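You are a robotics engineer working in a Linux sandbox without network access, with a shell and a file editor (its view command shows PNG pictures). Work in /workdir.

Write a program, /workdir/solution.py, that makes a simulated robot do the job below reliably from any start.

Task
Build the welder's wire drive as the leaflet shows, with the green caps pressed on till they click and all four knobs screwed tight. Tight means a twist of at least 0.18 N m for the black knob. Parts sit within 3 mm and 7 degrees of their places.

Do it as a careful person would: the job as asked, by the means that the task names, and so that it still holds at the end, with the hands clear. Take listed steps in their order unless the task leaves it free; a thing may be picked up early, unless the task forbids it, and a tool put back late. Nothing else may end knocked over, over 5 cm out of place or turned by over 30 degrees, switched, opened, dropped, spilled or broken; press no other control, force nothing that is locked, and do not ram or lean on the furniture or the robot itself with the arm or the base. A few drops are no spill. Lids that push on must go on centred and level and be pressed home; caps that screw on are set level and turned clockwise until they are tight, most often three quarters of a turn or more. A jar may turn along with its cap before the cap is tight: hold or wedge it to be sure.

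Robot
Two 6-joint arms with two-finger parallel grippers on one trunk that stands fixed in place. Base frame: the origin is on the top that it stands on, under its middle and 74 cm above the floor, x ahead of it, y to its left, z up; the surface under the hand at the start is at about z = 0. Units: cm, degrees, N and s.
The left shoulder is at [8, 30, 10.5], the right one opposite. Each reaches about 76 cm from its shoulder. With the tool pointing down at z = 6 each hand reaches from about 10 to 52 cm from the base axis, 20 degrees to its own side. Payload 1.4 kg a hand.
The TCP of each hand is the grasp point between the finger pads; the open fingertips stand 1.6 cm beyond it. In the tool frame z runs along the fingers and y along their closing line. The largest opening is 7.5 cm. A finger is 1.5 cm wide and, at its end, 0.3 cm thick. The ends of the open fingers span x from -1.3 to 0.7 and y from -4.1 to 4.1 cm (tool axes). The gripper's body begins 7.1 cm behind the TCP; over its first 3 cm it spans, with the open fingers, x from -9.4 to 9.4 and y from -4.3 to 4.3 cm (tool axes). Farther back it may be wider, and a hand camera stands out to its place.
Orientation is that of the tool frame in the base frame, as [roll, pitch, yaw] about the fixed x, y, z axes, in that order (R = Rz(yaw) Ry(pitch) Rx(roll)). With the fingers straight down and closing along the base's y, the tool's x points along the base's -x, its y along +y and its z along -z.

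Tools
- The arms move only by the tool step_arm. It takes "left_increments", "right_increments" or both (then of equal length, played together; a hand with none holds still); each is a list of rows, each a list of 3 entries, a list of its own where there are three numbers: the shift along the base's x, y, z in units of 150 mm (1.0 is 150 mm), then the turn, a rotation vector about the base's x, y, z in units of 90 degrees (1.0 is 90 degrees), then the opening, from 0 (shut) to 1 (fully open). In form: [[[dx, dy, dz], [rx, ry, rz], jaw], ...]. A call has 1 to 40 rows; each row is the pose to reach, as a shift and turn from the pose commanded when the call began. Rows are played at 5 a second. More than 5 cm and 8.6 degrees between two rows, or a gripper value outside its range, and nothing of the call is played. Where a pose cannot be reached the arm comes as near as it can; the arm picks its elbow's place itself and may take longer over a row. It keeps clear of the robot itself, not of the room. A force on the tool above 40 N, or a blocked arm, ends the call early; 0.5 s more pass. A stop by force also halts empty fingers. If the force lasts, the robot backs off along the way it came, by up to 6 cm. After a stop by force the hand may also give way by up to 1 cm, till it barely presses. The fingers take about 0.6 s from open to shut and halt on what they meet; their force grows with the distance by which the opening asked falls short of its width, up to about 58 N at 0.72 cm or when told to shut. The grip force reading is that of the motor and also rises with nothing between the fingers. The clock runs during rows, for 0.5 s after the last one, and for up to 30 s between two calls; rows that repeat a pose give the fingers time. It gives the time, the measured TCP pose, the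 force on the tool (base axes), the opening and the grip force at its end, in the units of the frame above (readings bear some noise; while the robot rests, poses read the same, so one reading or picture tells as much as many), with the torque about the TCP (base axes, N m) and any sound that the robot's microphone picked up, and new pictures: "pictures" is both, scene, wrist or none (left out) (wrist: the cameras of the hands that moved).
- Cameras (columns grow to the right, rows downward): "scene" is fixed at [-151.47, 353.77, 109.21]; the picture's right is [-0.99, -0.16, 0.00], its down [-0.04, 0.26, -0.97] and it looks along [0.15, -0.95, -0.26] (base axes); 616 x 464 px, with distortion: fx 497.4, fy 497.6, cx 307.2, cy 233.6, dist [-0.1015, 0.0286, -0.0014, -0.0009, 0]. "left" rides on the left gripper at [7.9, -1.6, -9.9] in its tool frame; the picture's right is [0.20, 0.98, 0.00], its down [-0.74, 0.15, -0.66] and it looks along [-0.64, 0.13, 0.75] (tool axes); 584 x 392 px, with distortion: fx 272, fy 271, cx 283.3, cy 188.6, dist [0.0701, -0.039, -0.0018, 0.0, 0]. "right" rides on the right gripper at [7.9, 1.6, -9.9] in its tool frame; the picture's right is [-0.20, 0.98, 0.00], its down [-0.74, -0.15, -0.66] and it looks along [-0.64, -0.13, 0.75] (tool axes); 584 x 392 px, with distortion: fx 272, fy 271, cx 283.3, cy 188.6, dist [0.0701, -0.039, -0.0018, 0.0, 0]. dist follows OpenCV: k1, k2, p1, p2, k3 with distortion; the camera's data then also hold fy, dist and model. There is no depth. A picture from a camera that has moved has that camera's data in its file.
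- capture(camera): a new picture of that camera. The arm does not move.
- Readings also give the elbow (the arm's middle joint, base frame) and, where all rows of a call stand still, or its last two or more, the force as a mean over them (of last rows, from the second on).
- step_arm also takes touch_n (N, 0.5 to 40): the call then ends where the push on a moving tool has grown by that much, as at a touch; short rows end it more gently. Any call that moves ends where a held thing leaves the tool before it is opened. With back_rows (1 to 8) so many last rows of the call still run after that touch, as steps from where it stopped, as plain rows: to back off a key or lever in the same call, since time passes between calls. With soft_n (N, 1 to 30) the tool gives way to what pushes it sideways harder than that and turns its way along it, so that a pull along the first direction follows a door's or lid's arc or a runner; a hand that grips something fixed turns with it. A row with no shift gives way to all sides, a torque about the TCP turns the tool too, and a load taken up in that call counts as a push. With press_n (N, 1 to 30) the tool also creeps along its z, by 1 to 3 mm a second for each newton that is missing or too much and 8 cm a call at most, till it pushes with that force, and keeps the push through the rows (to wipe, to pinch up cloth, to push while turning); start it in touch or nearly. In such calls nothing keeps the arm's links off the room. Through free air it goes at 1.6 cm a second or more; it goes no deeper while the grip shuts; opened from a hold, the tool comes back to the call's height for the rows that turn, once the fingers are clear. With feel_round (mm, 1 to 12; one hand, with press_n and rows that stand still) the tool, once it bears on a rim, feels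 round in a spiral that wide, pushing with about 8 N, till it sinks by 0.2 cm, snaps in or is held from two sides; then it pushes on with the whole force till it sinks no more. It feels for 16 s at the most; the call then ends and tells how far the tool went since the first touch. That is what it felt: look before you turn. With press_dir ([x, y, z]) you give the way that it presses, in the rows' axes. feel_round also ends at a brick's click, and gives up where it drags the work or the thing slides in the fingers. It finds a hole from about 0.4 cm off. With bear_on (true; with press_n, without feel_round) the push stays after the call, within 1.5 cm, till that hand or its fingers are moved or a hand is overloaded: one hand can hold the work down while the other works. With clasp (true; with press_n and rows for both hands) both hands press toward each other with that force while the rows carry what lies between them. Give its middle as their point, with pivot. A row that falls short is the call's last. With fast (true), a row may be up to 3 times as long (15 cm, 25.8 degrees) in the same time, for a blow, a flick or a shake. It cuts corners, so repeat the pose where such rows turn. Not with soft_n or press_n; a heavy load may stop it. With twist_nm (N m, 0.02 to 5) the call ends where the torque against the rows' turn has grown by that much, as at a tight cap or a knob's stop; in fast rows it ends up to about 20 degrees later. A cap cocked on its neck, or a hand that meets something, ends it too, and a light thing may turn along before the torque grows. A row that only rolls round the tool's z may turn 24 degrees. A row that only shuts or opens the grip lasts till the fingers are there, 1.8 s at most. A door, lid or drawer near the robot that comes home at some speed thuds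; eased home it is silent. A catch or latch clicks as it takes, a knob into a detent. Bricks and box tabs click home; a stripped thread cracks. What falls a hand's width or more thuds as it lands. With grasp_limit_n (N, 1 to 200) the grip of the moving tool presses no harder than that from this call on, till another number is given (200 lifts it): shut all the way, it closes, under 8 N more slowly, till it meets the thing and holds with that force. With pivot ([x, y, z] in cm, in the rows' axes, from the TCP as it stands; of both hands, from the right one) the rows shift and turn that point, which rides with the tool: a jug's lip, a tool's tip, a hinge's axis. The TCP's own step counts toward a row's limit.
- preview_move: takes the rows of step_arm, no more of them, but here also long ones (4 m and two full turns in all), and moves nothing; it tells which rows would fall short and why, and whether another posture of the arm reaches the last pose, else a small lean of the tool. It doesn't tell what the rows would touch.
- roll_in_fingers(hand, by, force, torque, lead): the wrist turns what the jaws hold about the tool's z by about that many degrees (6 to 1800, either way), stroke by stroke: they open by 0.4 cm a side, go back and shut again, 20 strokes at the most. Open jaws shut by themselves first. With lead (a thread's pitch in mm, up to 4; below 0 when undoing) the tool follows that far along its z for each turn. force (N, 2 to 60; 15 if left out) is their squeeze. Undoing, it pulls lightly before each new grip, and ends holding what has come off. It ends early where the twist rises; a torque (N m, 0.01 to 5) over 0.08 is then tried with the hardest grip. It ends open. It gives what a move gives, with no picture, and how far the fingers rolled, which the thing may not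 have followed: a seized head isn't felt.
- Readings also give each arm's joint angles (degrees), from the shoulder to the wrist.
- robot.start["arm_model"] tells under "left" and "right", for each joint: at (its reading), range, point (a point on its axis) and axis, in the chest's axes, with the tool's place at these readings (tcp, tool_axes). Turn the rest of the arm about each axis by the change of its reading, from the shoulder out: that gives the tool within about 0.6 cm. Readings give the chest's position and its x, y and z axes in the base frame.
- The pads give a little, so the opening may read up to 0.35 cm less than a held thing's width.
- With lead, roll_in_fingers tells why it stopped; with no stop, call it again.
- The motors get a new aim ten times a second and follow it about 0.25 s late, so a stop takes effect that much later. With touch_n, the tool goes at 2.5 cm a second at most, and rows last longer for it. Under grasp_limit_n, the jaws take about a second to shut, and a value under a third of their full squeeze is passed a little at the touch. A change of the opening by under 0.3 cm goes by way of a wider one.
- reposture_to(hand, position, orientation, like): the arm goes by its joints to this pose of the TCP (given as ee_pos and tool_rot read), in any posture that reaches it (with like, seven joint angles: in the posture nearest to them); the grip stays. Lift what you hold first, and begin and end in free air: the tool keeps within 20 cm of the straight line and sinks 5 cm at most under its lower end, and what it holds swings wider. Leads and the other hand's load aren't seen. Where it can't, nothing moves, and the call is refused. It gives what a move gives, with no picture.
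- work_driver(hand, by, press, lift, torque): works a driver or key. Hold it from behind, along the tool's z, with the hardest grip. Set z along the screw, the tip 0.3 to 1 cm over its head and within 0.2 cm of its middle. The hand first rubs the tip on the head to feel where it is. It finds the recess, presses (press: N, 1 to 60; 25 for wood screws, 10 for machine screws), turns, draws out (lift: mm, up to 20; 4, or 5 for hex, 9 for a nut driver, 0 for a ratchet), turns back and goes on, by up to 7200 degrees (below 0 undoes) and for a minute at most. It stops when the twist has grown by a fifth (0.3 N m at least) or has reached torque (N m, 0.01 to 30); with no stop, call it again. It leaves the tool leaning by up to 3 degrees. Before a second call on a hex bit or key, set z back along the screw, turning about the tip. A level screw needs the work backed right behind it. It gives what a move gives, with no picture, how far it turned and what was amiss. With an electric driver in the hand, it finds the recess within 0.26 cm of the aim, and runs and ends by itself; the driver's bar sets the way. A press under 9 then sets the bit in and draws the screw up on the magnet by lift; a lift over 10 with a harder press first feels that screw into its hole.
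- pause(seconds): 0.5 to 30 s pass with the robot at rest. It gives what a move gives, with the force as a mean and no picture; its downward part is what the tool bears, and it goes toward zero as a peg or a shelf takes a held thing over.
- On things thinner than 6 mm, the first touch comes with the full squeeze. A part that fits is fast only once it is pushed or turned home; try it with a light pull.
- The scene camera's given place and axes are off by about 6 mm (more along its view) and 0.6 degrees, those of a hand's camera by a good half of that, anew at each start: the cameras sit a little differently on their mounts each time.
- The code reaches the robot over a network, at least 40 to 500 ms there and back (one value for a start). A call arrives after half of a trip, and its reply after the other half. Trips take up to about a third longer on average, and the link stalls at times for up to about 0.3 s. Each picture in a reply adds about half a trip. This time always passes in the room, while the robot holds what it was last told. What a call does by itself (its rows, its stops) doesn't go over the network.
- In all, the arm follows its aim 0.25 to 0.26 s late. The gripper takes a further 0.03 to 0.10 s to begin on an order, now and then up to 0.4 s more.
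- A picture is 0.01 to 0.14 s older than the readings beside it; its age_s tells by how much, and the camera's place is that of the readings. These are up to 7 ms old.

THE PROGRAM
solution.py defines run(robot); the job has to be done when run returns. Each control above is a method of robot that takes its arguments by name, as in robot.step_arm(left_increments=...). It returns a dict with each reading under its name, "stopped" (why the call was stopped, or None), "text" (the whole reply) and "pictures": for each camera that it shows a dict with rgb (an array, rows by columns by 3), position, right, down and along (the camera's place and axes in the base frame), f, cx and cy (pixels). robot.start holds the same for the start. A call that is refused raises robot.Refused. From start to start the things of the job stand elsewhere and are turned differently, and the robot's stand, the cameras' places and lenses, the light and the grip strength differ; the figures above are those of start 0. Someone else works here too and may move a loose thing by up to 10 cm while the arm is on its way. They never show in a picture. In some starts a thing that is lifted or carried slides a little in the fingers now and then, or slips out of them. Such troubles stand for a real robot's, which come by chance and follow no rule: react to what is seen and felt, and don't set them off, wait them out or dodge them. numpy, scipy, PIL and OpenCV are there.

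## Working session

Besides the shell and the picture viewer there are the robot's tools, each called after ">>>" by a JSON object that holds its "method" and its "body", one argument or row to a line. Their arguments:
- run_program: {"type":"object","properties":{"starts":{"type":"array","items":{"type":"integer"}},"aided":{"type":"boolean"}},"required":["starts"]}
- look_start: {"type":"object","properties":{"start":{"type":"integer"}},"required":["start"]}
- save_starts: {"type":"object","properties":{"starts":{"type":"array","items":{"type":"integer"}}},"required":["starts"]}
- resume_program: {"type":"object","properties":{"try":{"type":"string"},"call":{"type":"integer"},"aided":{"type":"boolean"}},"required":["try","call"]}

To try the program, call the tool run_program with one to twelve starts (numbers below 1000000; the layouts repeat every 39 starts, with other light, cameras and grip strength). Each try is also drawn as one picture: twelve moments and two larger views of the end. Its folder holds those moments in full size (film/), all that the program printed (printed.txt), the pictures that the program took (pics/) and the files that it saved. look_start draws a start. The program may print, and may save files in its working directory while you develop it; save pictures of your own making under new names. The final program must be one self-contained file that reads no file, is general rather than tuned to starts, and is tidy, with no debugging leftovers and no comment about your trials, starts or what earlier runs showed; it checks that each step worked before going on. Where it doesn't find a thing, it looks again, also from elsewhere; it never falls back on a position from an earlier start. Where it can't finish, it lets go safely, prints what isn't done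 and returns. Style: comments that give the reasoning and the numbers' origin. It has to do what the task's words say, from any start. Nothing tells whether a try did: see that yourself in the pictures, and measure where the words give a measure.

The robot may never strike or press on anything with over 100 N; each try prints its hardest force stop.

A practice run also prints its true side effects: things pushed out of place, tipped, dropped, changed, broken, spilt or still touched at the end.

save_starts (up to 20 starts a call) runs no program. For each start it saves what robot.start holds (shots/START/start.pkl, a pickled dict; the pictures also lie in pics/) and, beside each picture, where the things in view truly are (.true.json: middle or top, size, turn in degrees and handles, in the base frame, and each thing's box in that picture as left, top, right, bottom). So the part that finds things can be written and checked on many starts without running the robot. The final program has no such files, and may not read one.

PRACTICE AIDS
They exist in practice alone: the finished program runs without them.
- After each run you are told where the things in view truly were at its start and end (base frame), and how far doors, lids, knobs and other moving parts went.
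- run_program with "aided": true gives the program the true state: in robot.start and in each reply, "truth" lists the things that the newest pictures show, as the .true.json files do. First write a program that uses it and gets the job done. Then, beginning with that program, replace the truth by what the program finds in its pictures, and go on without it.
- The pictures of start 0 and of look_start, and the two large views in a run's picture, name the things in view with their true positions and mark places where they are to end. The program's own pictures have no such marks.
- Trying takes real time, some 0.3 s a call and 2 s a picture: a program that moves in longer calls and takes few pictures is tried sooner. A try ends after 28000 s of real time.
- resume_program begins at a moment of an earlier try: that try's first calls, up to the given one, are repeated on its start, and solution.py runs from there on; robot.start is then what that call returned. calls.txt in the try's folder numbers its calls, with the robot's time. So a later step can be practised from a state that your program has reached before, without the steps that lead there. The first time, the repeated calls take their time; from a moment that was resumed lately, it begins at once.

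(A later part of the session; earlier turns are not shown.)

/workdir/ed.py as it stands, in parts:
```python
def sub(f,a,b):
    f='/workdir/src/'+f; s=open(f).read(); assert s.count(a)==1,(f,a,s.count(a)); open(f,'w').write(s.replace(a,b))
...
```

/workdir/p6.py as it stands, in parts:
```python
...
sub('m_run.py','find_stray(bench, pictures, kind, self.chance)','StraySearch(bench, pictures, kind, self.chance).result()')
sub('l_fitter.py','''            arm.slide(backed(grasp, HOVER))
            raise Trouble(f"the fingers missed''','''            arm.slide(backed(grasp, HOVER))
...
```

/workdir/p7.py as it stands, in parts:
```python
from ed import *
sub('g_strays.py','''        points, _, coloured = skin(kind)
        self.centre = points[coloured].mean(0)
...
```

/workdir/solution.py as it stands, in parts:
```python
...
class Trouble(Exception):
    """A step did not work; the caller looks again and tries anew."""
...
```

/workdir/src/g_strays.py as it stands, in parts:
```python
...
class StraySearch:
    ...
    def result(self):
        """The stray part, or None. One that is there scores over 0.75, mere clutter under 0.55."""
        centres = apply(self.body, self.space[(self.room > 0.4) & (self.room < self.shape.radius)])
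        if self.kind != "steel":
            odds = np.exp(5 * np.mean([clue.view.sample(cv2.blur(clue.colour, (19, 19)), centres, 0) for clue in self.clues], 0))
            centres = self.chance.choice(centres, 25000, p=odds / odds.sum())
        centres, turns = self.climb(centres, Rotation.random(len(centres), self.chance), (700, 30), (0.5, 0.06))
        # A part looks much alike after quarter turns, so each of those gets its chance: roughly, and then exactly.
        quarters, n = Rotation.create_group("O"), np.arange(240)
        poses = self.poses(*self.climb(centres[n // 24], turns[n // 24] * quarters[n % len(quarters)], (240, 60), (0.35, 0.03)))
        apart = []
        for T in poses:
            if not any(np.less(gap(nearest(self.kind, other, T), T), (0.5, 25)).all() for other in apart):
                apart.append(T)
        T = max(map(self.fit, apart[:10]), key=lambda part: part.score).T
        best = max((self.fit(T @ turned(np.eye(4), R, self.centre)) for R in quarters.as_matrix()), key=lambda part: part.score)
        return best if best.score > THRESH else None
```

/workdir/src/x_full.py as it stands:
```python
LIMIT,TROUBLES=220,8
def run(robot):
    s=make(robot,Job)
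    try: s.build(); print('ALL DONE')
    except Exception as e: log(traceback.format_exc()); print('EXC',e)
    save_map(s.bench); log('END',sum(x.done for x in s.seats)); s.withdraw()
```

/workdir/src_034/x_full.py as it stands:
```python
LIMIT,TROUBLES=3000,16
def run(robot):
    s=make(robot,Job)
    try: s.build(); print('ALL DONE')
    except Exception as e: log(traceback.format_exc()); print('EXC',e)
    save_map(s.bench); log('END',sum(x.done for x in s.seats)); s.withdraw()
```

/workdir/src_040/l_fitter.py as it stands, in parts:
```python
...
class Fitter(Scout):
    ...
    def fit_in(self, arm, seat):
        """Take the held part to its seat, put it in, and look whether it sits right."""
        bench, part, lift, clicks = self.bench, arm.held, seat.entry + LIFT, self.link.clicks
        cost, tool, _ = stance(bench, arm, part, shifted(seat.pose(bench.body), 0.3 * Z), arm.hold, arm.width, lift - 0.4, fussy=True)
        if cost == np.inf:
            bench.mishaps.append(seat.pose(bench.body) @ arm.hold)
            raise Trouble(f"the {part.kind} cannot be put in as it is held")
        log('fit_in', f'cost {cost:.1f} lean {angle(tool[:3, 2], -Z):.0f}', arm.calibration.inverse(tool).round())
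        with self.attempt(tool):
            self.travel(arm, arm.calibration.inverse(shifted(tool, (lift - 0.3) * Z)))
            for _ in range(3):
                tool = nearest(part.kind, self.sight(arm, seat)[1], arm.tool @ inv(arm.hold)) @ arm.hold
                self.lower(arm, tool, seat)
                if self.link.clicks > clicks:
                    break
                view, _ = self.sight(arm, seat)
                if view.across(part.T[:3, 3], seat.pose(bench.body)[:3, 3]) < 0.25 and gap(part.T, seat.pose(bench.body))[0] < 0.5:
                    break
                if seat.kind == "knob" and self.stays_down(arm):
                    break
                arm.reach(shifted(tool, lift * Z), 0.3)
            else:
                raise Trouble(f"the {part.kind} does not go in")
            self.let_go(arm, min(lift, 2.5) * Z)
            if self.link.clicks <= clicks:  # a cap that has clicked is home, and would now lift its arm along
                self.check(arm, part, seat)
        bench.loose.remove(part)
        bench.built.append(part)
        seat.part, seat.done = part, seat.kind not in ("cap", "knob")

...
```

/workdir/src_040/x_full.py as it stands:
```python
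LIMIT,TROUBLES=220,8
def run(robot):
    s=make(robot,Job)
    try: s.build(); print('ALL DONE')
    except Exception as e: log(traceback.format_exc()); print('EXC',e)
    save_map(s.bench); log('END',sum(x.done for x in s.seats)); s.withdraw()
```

```bash
cd /workdir && python - <<'E'
from ed import *
sub('g_strays.py','One that is there scores over 0.75, mere clutter under 0.55.','One that is there scores 0.75 to 1.3, mere clutter up to 0.55.')
sub('g_strays.py','best.score > THRESH','best.score > 0.64')
E
cat src/g_bench.py src/j_job.py
```

```text
# ----------------------------------------------------------------------------
# The bench: a map of the bare table, the drive's body and the parts.
# ----------------------------------------------------------------------------
BOARD_HEIGHT = 0.9
PLATE_REACH = BODY.corners.max(0)
SURROUND = box((-11, 13), (-13, 13), [0])  # the ground that the body mostly hides
CELL = 0.4
CELLS = grid(np.arange(-40, 85, CELL), np.arange(-110, 110, CELL), [0])[:, :, 0]


def depth_in(mask):
    """How far each cell lies inside the mask, in cm; below 0 outside."""
    inside, outside = (cv2.distanceTransform(side.astype(np.uint8), cv2.DIST_L2, 5) for side in (mask, ~mask))
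    return CELL * np.clip(np.where(mask, inside - 0.5, 0.5 - outside), -200, 200)


def cells_round(points):
    """The cells in the hull of these points."""
    return painted(CELLS.shape[1::-1], [(points - CELLS[0, 0])[:, 1::-1] / CELL])


def cell_of(points):
    index = np.clip(np.round((points - CELLS[0, 0])[..., :2] / CELL), 0, np.array(CELLS.shape[:2]) - 1).astype(int)
    return index[..., 0], index[..., 1]


class Floor:
    """What has been seen of the table. Whatever has not been seen bare is taken for an obstacle."""

    def __init__(self):
        self.mat, self.wood, self.looked, self.hunch = np.zeros((4, *CELLS.shape[:2]), np.float32)
        self.bare = np.zeros(CELLS.shape[:2], bool)
        self.unknown = ~self.bare
        self.board = self.blocked = self.tall = self.leaflet = self.beyond = depth_in(self.bare)

    def enter(self, view, colours):
        strong = grown(opened((colours > GREY) & (colours < HIDDEN), 4), 8)  # fringes of these may pass for wood
        bare = opened(colours <= WOOD, 3) & ~strong
        colours = np.where(bare | (colours == HIDDEN), colours, GREY)
        distance = np.linalg.norm(CELLS - view.eye, axis=2)
        near = (distance < 60) & ((CELLS - view.eye) @ view.camera[:3, 2] > 0.55 * distance)
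        low, high = (view.sample(colours, CELLS[near] + z * Z, HIDDEN) for z in (0, BOARD_HEIGHT))
        weight = (35 / distance[near]) ** 4  # near pictures are both sharper and better placed
        self.mat[near] += weight * ((low == MAT) | (high == MAT))
        self.wood[near] += weight * ((low == WOOD) & (high == WOOD))
        self.looked[near] += np.minimum(weight, 1.5) * (low != HIDDEN)
        self.bare[near] |= low == MAT

    def digest(self, home, explained, behind):
        """Turn the votes into distance maps. The masks: the robot's own room, cells with known things, cells behind the body."""
        numbers, areas = patches(opened(self.wood > self.mat, 2))
        board = np.zeros_like(self.bare)
        for number in np.unique(numbers[areas * CELL ** 2 > 120]):
            board |= cells_round(CELLS[numbers == number])
        self.board = depth_in(opened(board & (self.wood >= self.mat), 1))
        free = self.bare | (self.board > -1.2) & ((self.wood > 0) | (self.board < 0)) | explained
        free = patches(free)[1] * CELL ** 2 > 100
        self.unknown = opened(~free, 1)
        self.blocked = depth_in(opened(~free, 3))
        self.tall = depth_in(opened(~(free | home), 3))
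        self.leaflet = depth_in(patches((self.tall > 0) & behind)[1] * CELL ** 2 > 300)
        self.beyond = depth_in(~cells_round(CELLS[opened(free & self.bare, 6) | home | behind]))

    def suspect(self, point):
        """Something has gone from there, so the table round it is worth a new look."""
        near = np.exp(-(np.linalg.norm((CELLS - point)[..., :2], axis=2) / 14) ** 2)
        self.hunch = self.hunch / 2 + near
        self.looked *= np.where(near > 0.05, 0, 0.7)

    def height(self, point):
        return BOARD_HEIGHT * (self.board[cell_of(point)] > 0)

    def hides(self, points, eye, margin):
        """Whether a board, taken to be wider by the margin, lies between each point and the eye."""
        crossing = points + (eye - points) * (BOARD_HEIGHT - points[:, 2:]) / (eye[2] - points[:, 2:])
        return (points[:, 2] < BOARD_HEIGHT) & (self.board[cell_of(points)] < 1) & (self.board[cell_of(crossing)] > -margin)

    def above_ground(self, points, margin=0.0):
        """The distance to the table and to the boards, which are taken to be wider by the margin."""
        return np.minimum(points[..., 2], np.maximum(-self.board[cell_of(points)] - margin, points[..., 2] - BOARD_HEIGHT))

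    def from_obstacles(self, points):
        """The distance to all unknown ground, which is taken to rise from its rim at 60 degrees.

        In the robot's own room nothing is taller than 11 cm, or the hands could not have started there. The leaflet,
        27 cm tall, leans back at that slope but has upright sides. Beyond all the table seen there may be a wall.
        """
        cell, z = cell_of(points), points[..., 2]
        low, tall = (np.maximum(-depth[cell], 0.5 * (z - 1.5) - 0.87 * depth[cell]) for depth in (self.blocked, self.tall))
        card = np.maximum(-0.9 * self.leaflet[cell_of(points - 0.5 * z[..., None] * X)], z - 27)
        return np.min([np.maximum(low, z - 11), tall, card, -self.beyond[cell]], 0)


class Bench:
    def __init__(self, arms):
        self.arms, self.floor = arms, Floor()
        self.body, self.loose, self.built = None, [], []
        self.mishaps = []  # tool poses at which something went wrong
        self.misses = collections.Counter()  # how often each (kind, width) of pinch has missed since the last one held
        self.strays = {}  # the kinds that were lost over the body, and whether it has yet to be searched for them
        self.flat = set(DISCS)  # only a fall can leave these kinds standing on their rims
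        self.caution = 1.0  # the share of the usual margins that is kept; it sinks while no plan is found

    def things(self, but=None):
        """The (shape, pose) of all known things."""
        body = [] if self.body is None else [(BODY, self.body), (HOUSING, self.body)]
        return body + [(part.shape, part.T) for part in self.loose + self.built if part is not but]

    def lose(self, part):
        if part in self.loose:
            self.loose.remove(part)
        self.floor.suspect(part.middle)
        if part.on_body and (abs(apply(inv(self.body), part.middle)) < PLATE_REACH + 8)[:2].all():  # a hand stops that late
            self.strays[part.kind] = True

    def blockers(self, arm, view, but=None):
        return arm.blockers(view) + [(shape, T, -0.05) for shape, T in self.things(but)] + [(self.floor, np.eye(4), 0.2)]

    def digest(self):
        # The robot's room reaches as far as its hands stand at the start, and as wide as they are when rolled.
        home = np.vstack([apply(arm.calibration.stand, arm.model.base + box((-35, 44), (-12, 12), [0])) for arm in self.arms])
        explained = cells_round(apply(self.body, SURROUND))
        for part in self.loose:
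            explained |= cells_round(part.middle + circle(part.shape.radius + 0.8, 0))
        self.floor.digest(cells_round(home), explained, cells_round(apply(self.body, box((15, 60), (-30, 30), [0]))))

    def clearance(self, points, but=None, reach=4.0):
        """The distance from each point to all but the ground and the robot, exact up to `reach`."""
        flat = points.reshape(-1, 3)
        clear = self.floor.from_obstacles(flat)
        low, high = flat.min(0), flat.max(0)
        for shape, T in self.things(but):
            middle = apply(T, shape.middle)
            if norm(np.clip(middle, low, high) - middle) < shape.radius + reach:
                local = apply(inv(T), flat)
                near = (abs(local - shape.middle) < shape.corners.max(0) - shape.middle + reach).all(1)
                clear[near] = np.minimum(clear[near], shape.distance(local[near]))
        return clear.reshape(points.shape[:-1])

    def ground(self, view, pixel, height):
        """Where a pixel's ray meets something `height` above a board or the table."""
        return view.at_height(pixel, self.floor.height(view.at_height(pixel, BOARD_HEIGHT / 2 + height)) + height)

    def lies(self, view, pixel, kind):
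        """All ways in which such a part can lie at that pixel: flat, or tipped over the edge of a board."""
        shape = SHAPES[kind]
        for rest in rests(kind)[:1 if kind in self.flat else None]:
            height = apply(rest, shape.middle)[2]
            point = self.ground(view, pixel, height)
            stands = [pose(None, point - height * Z)]
            if abs(self.floor.board[cell_of(point)]) < 1.5:  # the map is no surer than that of a board's edge
                stands = [pose(None, view.at_height(pixel, level + height) - height * Z) for level in (0, BOARD_HEIGHT)]
            if abs(self.floor.board[cell_of(point)] + shape.radius / 2) < shape.radius / 2 + 0.8:
                around = circle(1.5, 0, 8)[:-1]
                edge = unit(np.cross(self.floor.board[cell_of(point + around)] @ around, Z))
                for tip in [rot(edge, min(42 / shape.radius, 28))] + [rot(edge, 38)] * (kind not in ROUND):
                    stands.append(pose(tip, view.at_height(pixel, height + 0.5) - height * tip[:, 2]))
            step = 360 if kind in ROUND and abs(rest[2, 2]) > 0.9 else 15
            for stand in stands:
                yield from stand @ spins(step, 180 if kind == "orange" and abs(rest[2, 2]) > 0.9 else 360) @ rest

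    def measure(self, arm, view, part, but=None, shift=0.2, turn=7.0):
        """Fit a part's edges. Its distance is the most doubtful; it can lean only at a board's edge or on the body."""
        uneven = abs(self.floor.board[cell_of(part.middle)]) < part.shape.radius + 0.8 or part.on_body
        lean = turn if uneven else 1.0
        spin = 10 * part.T[:3, 2] * (part.kind == "knob")
        depth = max(0.3, 1.3 * arm.height_doubt) * unit(part.middle - view.eye)
        spread = np.c_[spread_of(shift, (lean, lean, turn)), np.r_[depth, 0, 0, 0], np.r_[0, 0, 0, spin]]
        return view.fit(part.shape, part.T, spread, self.blockers(arm, view, but or part))

    def level(self, part):
        """The height of the ground under a part. At a board's edge, only the part's own height can tell."""
        bottom = apply(part.T, part.shape.corners)[:, 2].min()
        at_edge = abs(self.floor.board[cell_of(part.middle)]) < 1
        return BOARD_HEIGHT * (bottom > BOARD_HEIGHT / 2) if at_edge else self.floor.height(part.middle)

    def settle(self, arm, view, part):
        """A part's size gives its distance, to 0.2 cm from 17 cm away; so does the ground, if it lies flat. Weigh the two."""
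        rest, middle = rests(part.kind)[part.rest], part.middle
        up, ray = part.T[:3, :3] @ rest[2, :3], middle - view.eye
        above = middle[2] - apply(rest, part.shape.middle)[2] - self.level(part)
        by_size = 0.2 * norm(ray) * ray[2] / 17 ** 2
        if angle(up, Z) < 6 and abs(above) < 0.5 + 3 * arm.height_doubt:
            share = by_size ** 2 / (by_size ** 2 + arm.height_doubt ** 2)
            part.T = shifted(turned(part.T, swing(up, Z), middle), -share * above * ray / ray[2])

    def identify(self, arm, blob, kinds, known):
        """The part that best explains a blob, or None. Silhouettes make a short list; edges decide."""
        view, best = blob.view, []
        guesses = [(*blob.overlap(kind, T), kind, T) for kind in kinds for T in self.lies(view, blob.pixel, kind)]
        guesses.sort(key=lambda guess: -guess[0])
        for score, pixel, kind, T in itertools.takewhile(lambda guess: guess[0] > max(0.55, guesses[0][0] - 0.15), guesses):
            part = Part(kind, T, score=score)
            rivals = [other for other in best if (other.kind, other.rest) == (kind, part.rest) and abs(other.T - T)[2, 3] < 0.8]
            apart = 0 if kind in ROUND and abs(T[2, 2]) > 0.8 else 25
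            if len(rivals) < 2 + 2 * (kind in ("orange", "yellow", "knob")) and all(gap(other.T, T)[1] > apart for other in rivals):
                part.T = shifted(T, view.at_height(pixel, part.middle[2]) - part.middle)
                best.append(part)
        best += [Part(known.kind, T) for T in either_way_up(known.kind, known.T)] if known else []
        for part in best:
            match = self.measure(arm, view, part, known)
            part.T, part.distance = match.T, norm(part.middle - view.eye)
            part.score = blob.odds(part, match)
            if known and part.resembles(known):  # earlier pictures count too, far ones less
                part.score += known.lead * min(part.distance / known.distance, 1) ** 2 * (part.score > -2)
            self.settle(arm, view, part)
        found = max((part for part in best if part.score > 0), key=lambda part: part.score, default=None)
        if found:
            found.lead = min([6, found.score] + [found.score - part.score for part in best if not part.resembles(found)])
        return found

    def notice(self, arm, view, anew=None):
        """Bring the map and the loose parts up to date from a picture. The part `anew` is measured in any case."""
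        hidden = view.silhouette(*arm.fingers(view)[:2])
        for part in self.built + [arm.held] * bool(arm.held):
            hidden |= view.silhouette(part.shape, part.T)
        seen = view.colours(grown(hidden, 5))
        body = grown(view.silhouette(BODY, self.body) | view.silhouette(HOUSING, self.body), 3)
        on_table, light = np.where(body & (seen == GREY), HIDDEN, seen), lightness(view, seen)
        self.floor.enter(view, on_table)
        self.digest()
        taken, doubtful = np.zeros((2, *hidden.shape), bool)

        def confirm(family, own):
            """Forget known parts whose place is bare, and pass over those that have been seen better before."""
            for part in [part for part in self.loose if part.kind in family[1] and not part.on_body]:
                area, distance = view.silhouette(part.shape, part.T), norm(part.middle - view.eye)
                shown = view.shows(apply(part.T, part.shape.corners), [(BULK, self.body, 0)]).mean()
                if shown < 0.8 or np.mean(seen[area] != HIDDEN) < 0.7:
                    continue
                if distance < 1.3 * part.distance + 15 and own[grown(area, 3)].mean() < 0.08:
                    self.lose(part)
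                elif distance > 0.8 * part.distance and own[area].mean() > 0.45 and part is not anew:
                    taken[grown(area, 2)] = True

        def discover(family, own, thinnest):
            """Find out what the blobs of this mask are."""
            for pixel, half in thick_points(own):
                bare = np.mean(on_table[painted(view.size, [pixel + circle(2 * half + 6, 0)[:, :2]]) & ~own] <= WOOD)
                point = self.ground(view, pixel, 0.8)
                if view.at(taken, pixel, True) or bare < 0.25 or norm(point - view.eye) > 52 or not thinnest < half / view.scale(point) < 3.3:
                    continue
                known = min((part for part in self.loose if part.kind in family[1]
                             and norm(np.cross(part.middle - point, view.rays(pixel))) < part.shape.radius + 0.7),
                            key=lambda part: norm(part.middle - point), default=None)
                # Grey parts are round, and may touch other grey things in the picture.
                blob = Blob(view, on_table, own, pixel, half * (1.5 if GREY in family[0] else 9), point)
                kinds = [kind for kind in likely_kinds(view, light, family[1], pixel, half)
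                         if sum(part.kind == kind for part in self.built) < KIT[kind]]
                found = self.identify(arm, blob, kinds, known)
                if found and all(norm(found.middle - part.middle) > 1.5 for part in self.built):
                    area = grown(view.silhouette(found.shape, found.T), 2)
                    taken[area], doubtful[area] = True, found.kind in BLACK and found.score < 6 + (known.lead if known else 0)
                    if known is None:
                        self.loose.append(found)
                    elif found.distance < 1.2 * known.distance or known is anew or norm(found.middle - known.middle) > 1.5:
                        vars(known).update(vars(found), failures=known.failures)

        for family in FAMILIES:
            mask = family_mask(on_table, family) & ~taken
            confirm(family, mask)
            discover(family, mask, 0.35)
        # Black parts stand out from the leaflet only by being darker, and their undersides mirror the mat.
        black = np.isin(on_table, (GREY, YELLOW, BRASS)) & (light < 0.8) | (on_table <= WOOD) & (light < 0.36)
        taken[doubtful] = False
        discover(FAMILY["knob"], family_mask(np.where(black, GREY, MAT), FAMILY["knob"]) & ~taken, 0.65)
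        self.digest()


# ----------------------------------------------------------------------------
# The robot at the bench: getting its bearings and searching.
# ----------------------------------------------------------------------------
class Scout:
    def __init__(self, robot):
        self.link = Link(robot)
        self.bench = Bench([Arm(self.link, name) for name in ("right", "left")])
        self.arms = []  # those that are calibrated
        self.chance = np.random.default_rng(0)

    def travel(self, arm, posture, opening=None):
        """Go to a posture through free air, with the other arm out of the way."""
        for other in self.bench.arms:
            if other is not arm and abs(other.aim - PARK).max() > 5:
                other.follow(plan_way(self.bench, other, PARK, other.width))
        room = 2.5 if arm in self.arms else 4.0
        if not arm.follow(plan_way(self.bench, arm, posture, max(arm.width, opening or 0), room), opening):
            raise Trouble(f"the {arm.name} arm was stopped on its way: {self.link.reply['stopped']}")

    def locate_body(self):
        """Swing each hand over the table in front of the robot until the body shows."""
        arms = self.bench.arms
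        for arm in arms:
            arm.follow([arm.aim - 20 * np.eye(6)[1], PARK], 3.5)
            arm.find_mount(arm.picture())
        for lean, swings in (15, (0, 30, 55)), (0, (42, 15, -15)), (30, (42, 15, -15)), (8, (70, 50, 25, 0, -30)):
            for arm in arms:
                for inward in swings:
                    turn = rot(Z, inward * arm.mirror)
                    T = pose(turn @ rot(Y, -lean) @ DOWN, arm.base + turn @ (20, 0, 17 + lean / 5))
                    self.travel(arm, arm.model.inverse(T), 7.5)
                    view = arm.look()
                    match = find_body(view, arm.fingers(view))
                    if match.support > 0.38:
                        middle = view.at_height(view.project(match.T[:3, 3]), PLATE_HEIGHT)
                        self.bench.body = pose(rot(Z, heading(match.T[:3, 0])), middle)
                        self.learn(arm, view, match)
                        return arm
        raise Trouble("the drive's body is nowhere to be seen")

    def learn(self, arm, view, match):
        """The body stands still, so where it seems to be tells where the camera truly is."""
        body = self.bench.body
        view.camera = body @ inv(match.T) @ view.camera
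        arm.calibration.learn(arm.joints, view.camera @ inv(arm.mount), apply(body, BODY.middle), match.information)

    def calibrate(self, arm):
        """Look at the body in postures as unlike as can be. An arm that cannot get near enough stays unused."""
        bench, sightings = self.bench, arm.calibration.sightings
        points = apply(bench.body, BODY.points[BODY.points[:, 2] > -0.2][::12]) + 0.3 * Z
        arm.opening, tried = 7.5, [PARK, arm.aim]
        for _ in range(12):
            bench.digest()
            options = viewpoints(bench, arm, points, np.ones(len(points)), (20, 42), self.chance, 3 if len(sightings) > 2 else 5)
            if len(sightings) >= 6:
                break
            if not options:
                continue
            tried.append(max(options, key=lambda option: option[1].mean() ** 0.5 * np.mean(option[1] > 0) ** 2 * min(
                norm((option[0] - q) * [1, 1, 1, 1, 1, 0.3]) for q in tried))[0])
            try:
                self.travel(arm, tried[-1])
            except Trouble:
                continue
            view = arm.look()
            fingers = arm.fingers(view)
            match = view.fit(BODY, bench.body, spread_of(0.5, 2, bench.body[:3, 3] - view.eye), [fingers])
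            if match.support < 0.42 or not sightings:
                match = find_body(view, fingers)
            if match.support > 0.38 and np.less(gap(match.T, bench.body), (15, 20)).all():
                self.learn(arm, view, match)
                if len(sightings) > 3:
                    bench.notice(arm, view)
        if len(sightings) > 3:
            self.arms.append(arm)

    def face(self, points, weights, distances, eyes=()):
        """Bring a camera to where it sees most of these points, and not from where `eyes` did. Gives its arm, or None."""
        options = []
        for arm in self.arms:
            arm.opening = 0.5  # nearly shut fingers hide the least
            for posture, quality in viewpoints(self.bench, arm, points, weights, distances, self.chance):
                apart = min([15] + [norm(apply(arm.calibration.forward(posture), arm.mount[:3, 3]) - eye) for eye in eyes])
                options.append((apart * quality @ weights / (1 + abs(posture - arm.aim).max() / 400), arm, posture))
        for _, arm, posture in sorted(options, key=lambda option: -option[0])[:3]:
            with contextlib.suppress(Trouble):
                self.travel(arm, posture, 0.5)
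                return arm

    def look_at(self, points, weights, distances):
        if arm := self.face(points, weights, distances):
            self.bench.notice(arm, arm.look())

    def search(self, kind=None, distances=(26, 42)):
        """Take a picture of where an unknown part, or one of that kind, most likely is."""
        bench, floor = self.bench, self.bench.floor
        reach = np.min([np.linalg.norm(CELLS - arm.base, axis=2) for arm in self.arms], 0)
        beside = np.linalg.norm(CELLS - bench.body[:3, 3], axis=2)
        # A part that has so far shown badly is likely a small covered patch, in the plate's shade, or taken for a look-alike.
        odd = floor.unknown & (patches(floor.unknown)[1] * CELL ** 2 < 40)
        odd |= opened(cells_round(apply(bench.body, SURROUND)) & ~floor.bare & (floor.board < 0), 2) & bool(kind)
        for part in bench.loose:
            if kind in FAMILY[part.kind][1] and (part.distance > 22 or part.kind == kind):
                odd |= cells_round(part.middle + circle(1.5, 0))
        open_ground = floor.unknown * np.exp(-np.maximum(floor.blocked, 0) / 12) + (floor.hunch + 0.02) * (floor.blocked < 2)
        interest = (np.where(odd, 6 / (1 + floor.looked / 2) ** 3, open_ground / (1 + floor.looked) ** 3)
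                    * (reach < 72) * (CELLS[..., 0] > 0) / (1 + (beside / 50) ** 12))
        interest = (interest * ~cells_round(apply(bench.body, HOUSING.solids[0])))[::3, ::3]
        wanted = interest > 0.01 * interest.max()
        self.look_at(CELLS[::3, ::3][wanted] + Z, interest[wanted], distances)

    def missing(self):
        have = [part.kind for part in self.bench.loose + self.bench.built]
        return [kind for kind, count in KIT.items() if have.count(kind) < count]

    def get_bearings(self):
        first = self.locate_body()
        for arm in sorted(self.bench.arms, key=lambda arm: arm is not first):
            if norm(arm.base - self.bench.body[:3, 3]) < 62 or arm is first:  # from farther off it could not see the body well
                self.calibrate(arm)
        if not self.arms:
            raise Trouble("no hand sees the drive's body well enough")
        for _ in range(18):
            if not self.missing():
                break
            self.search()
```

```bash
cd /workdir && python - <<'E'
from ed import *
sub('l_fitter.py','''            else:
                raise Trouble(f"the {part.kind} does not go in")''','''            else:
                bench.strays = dict.fromkeys(bench.strays, True)  # one that was overlooked may be in the way
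                raise Trouble(f"the {part.kind} does not go in")''')
E
sed -i 's/^LIMIT,TROUBLES=.*/LIMIT,TROUBLES=5000,24/' src/x_full.py && ./mk.sh src/x_full.py && python -m pyflakes solution.py | head; rm -rf src_040; cp -r src src_040; df -h /workdir | tail -1
```

```text
/dev/vda        252G   19G   64G  23% /
python3.13: No module named pyflakes
```

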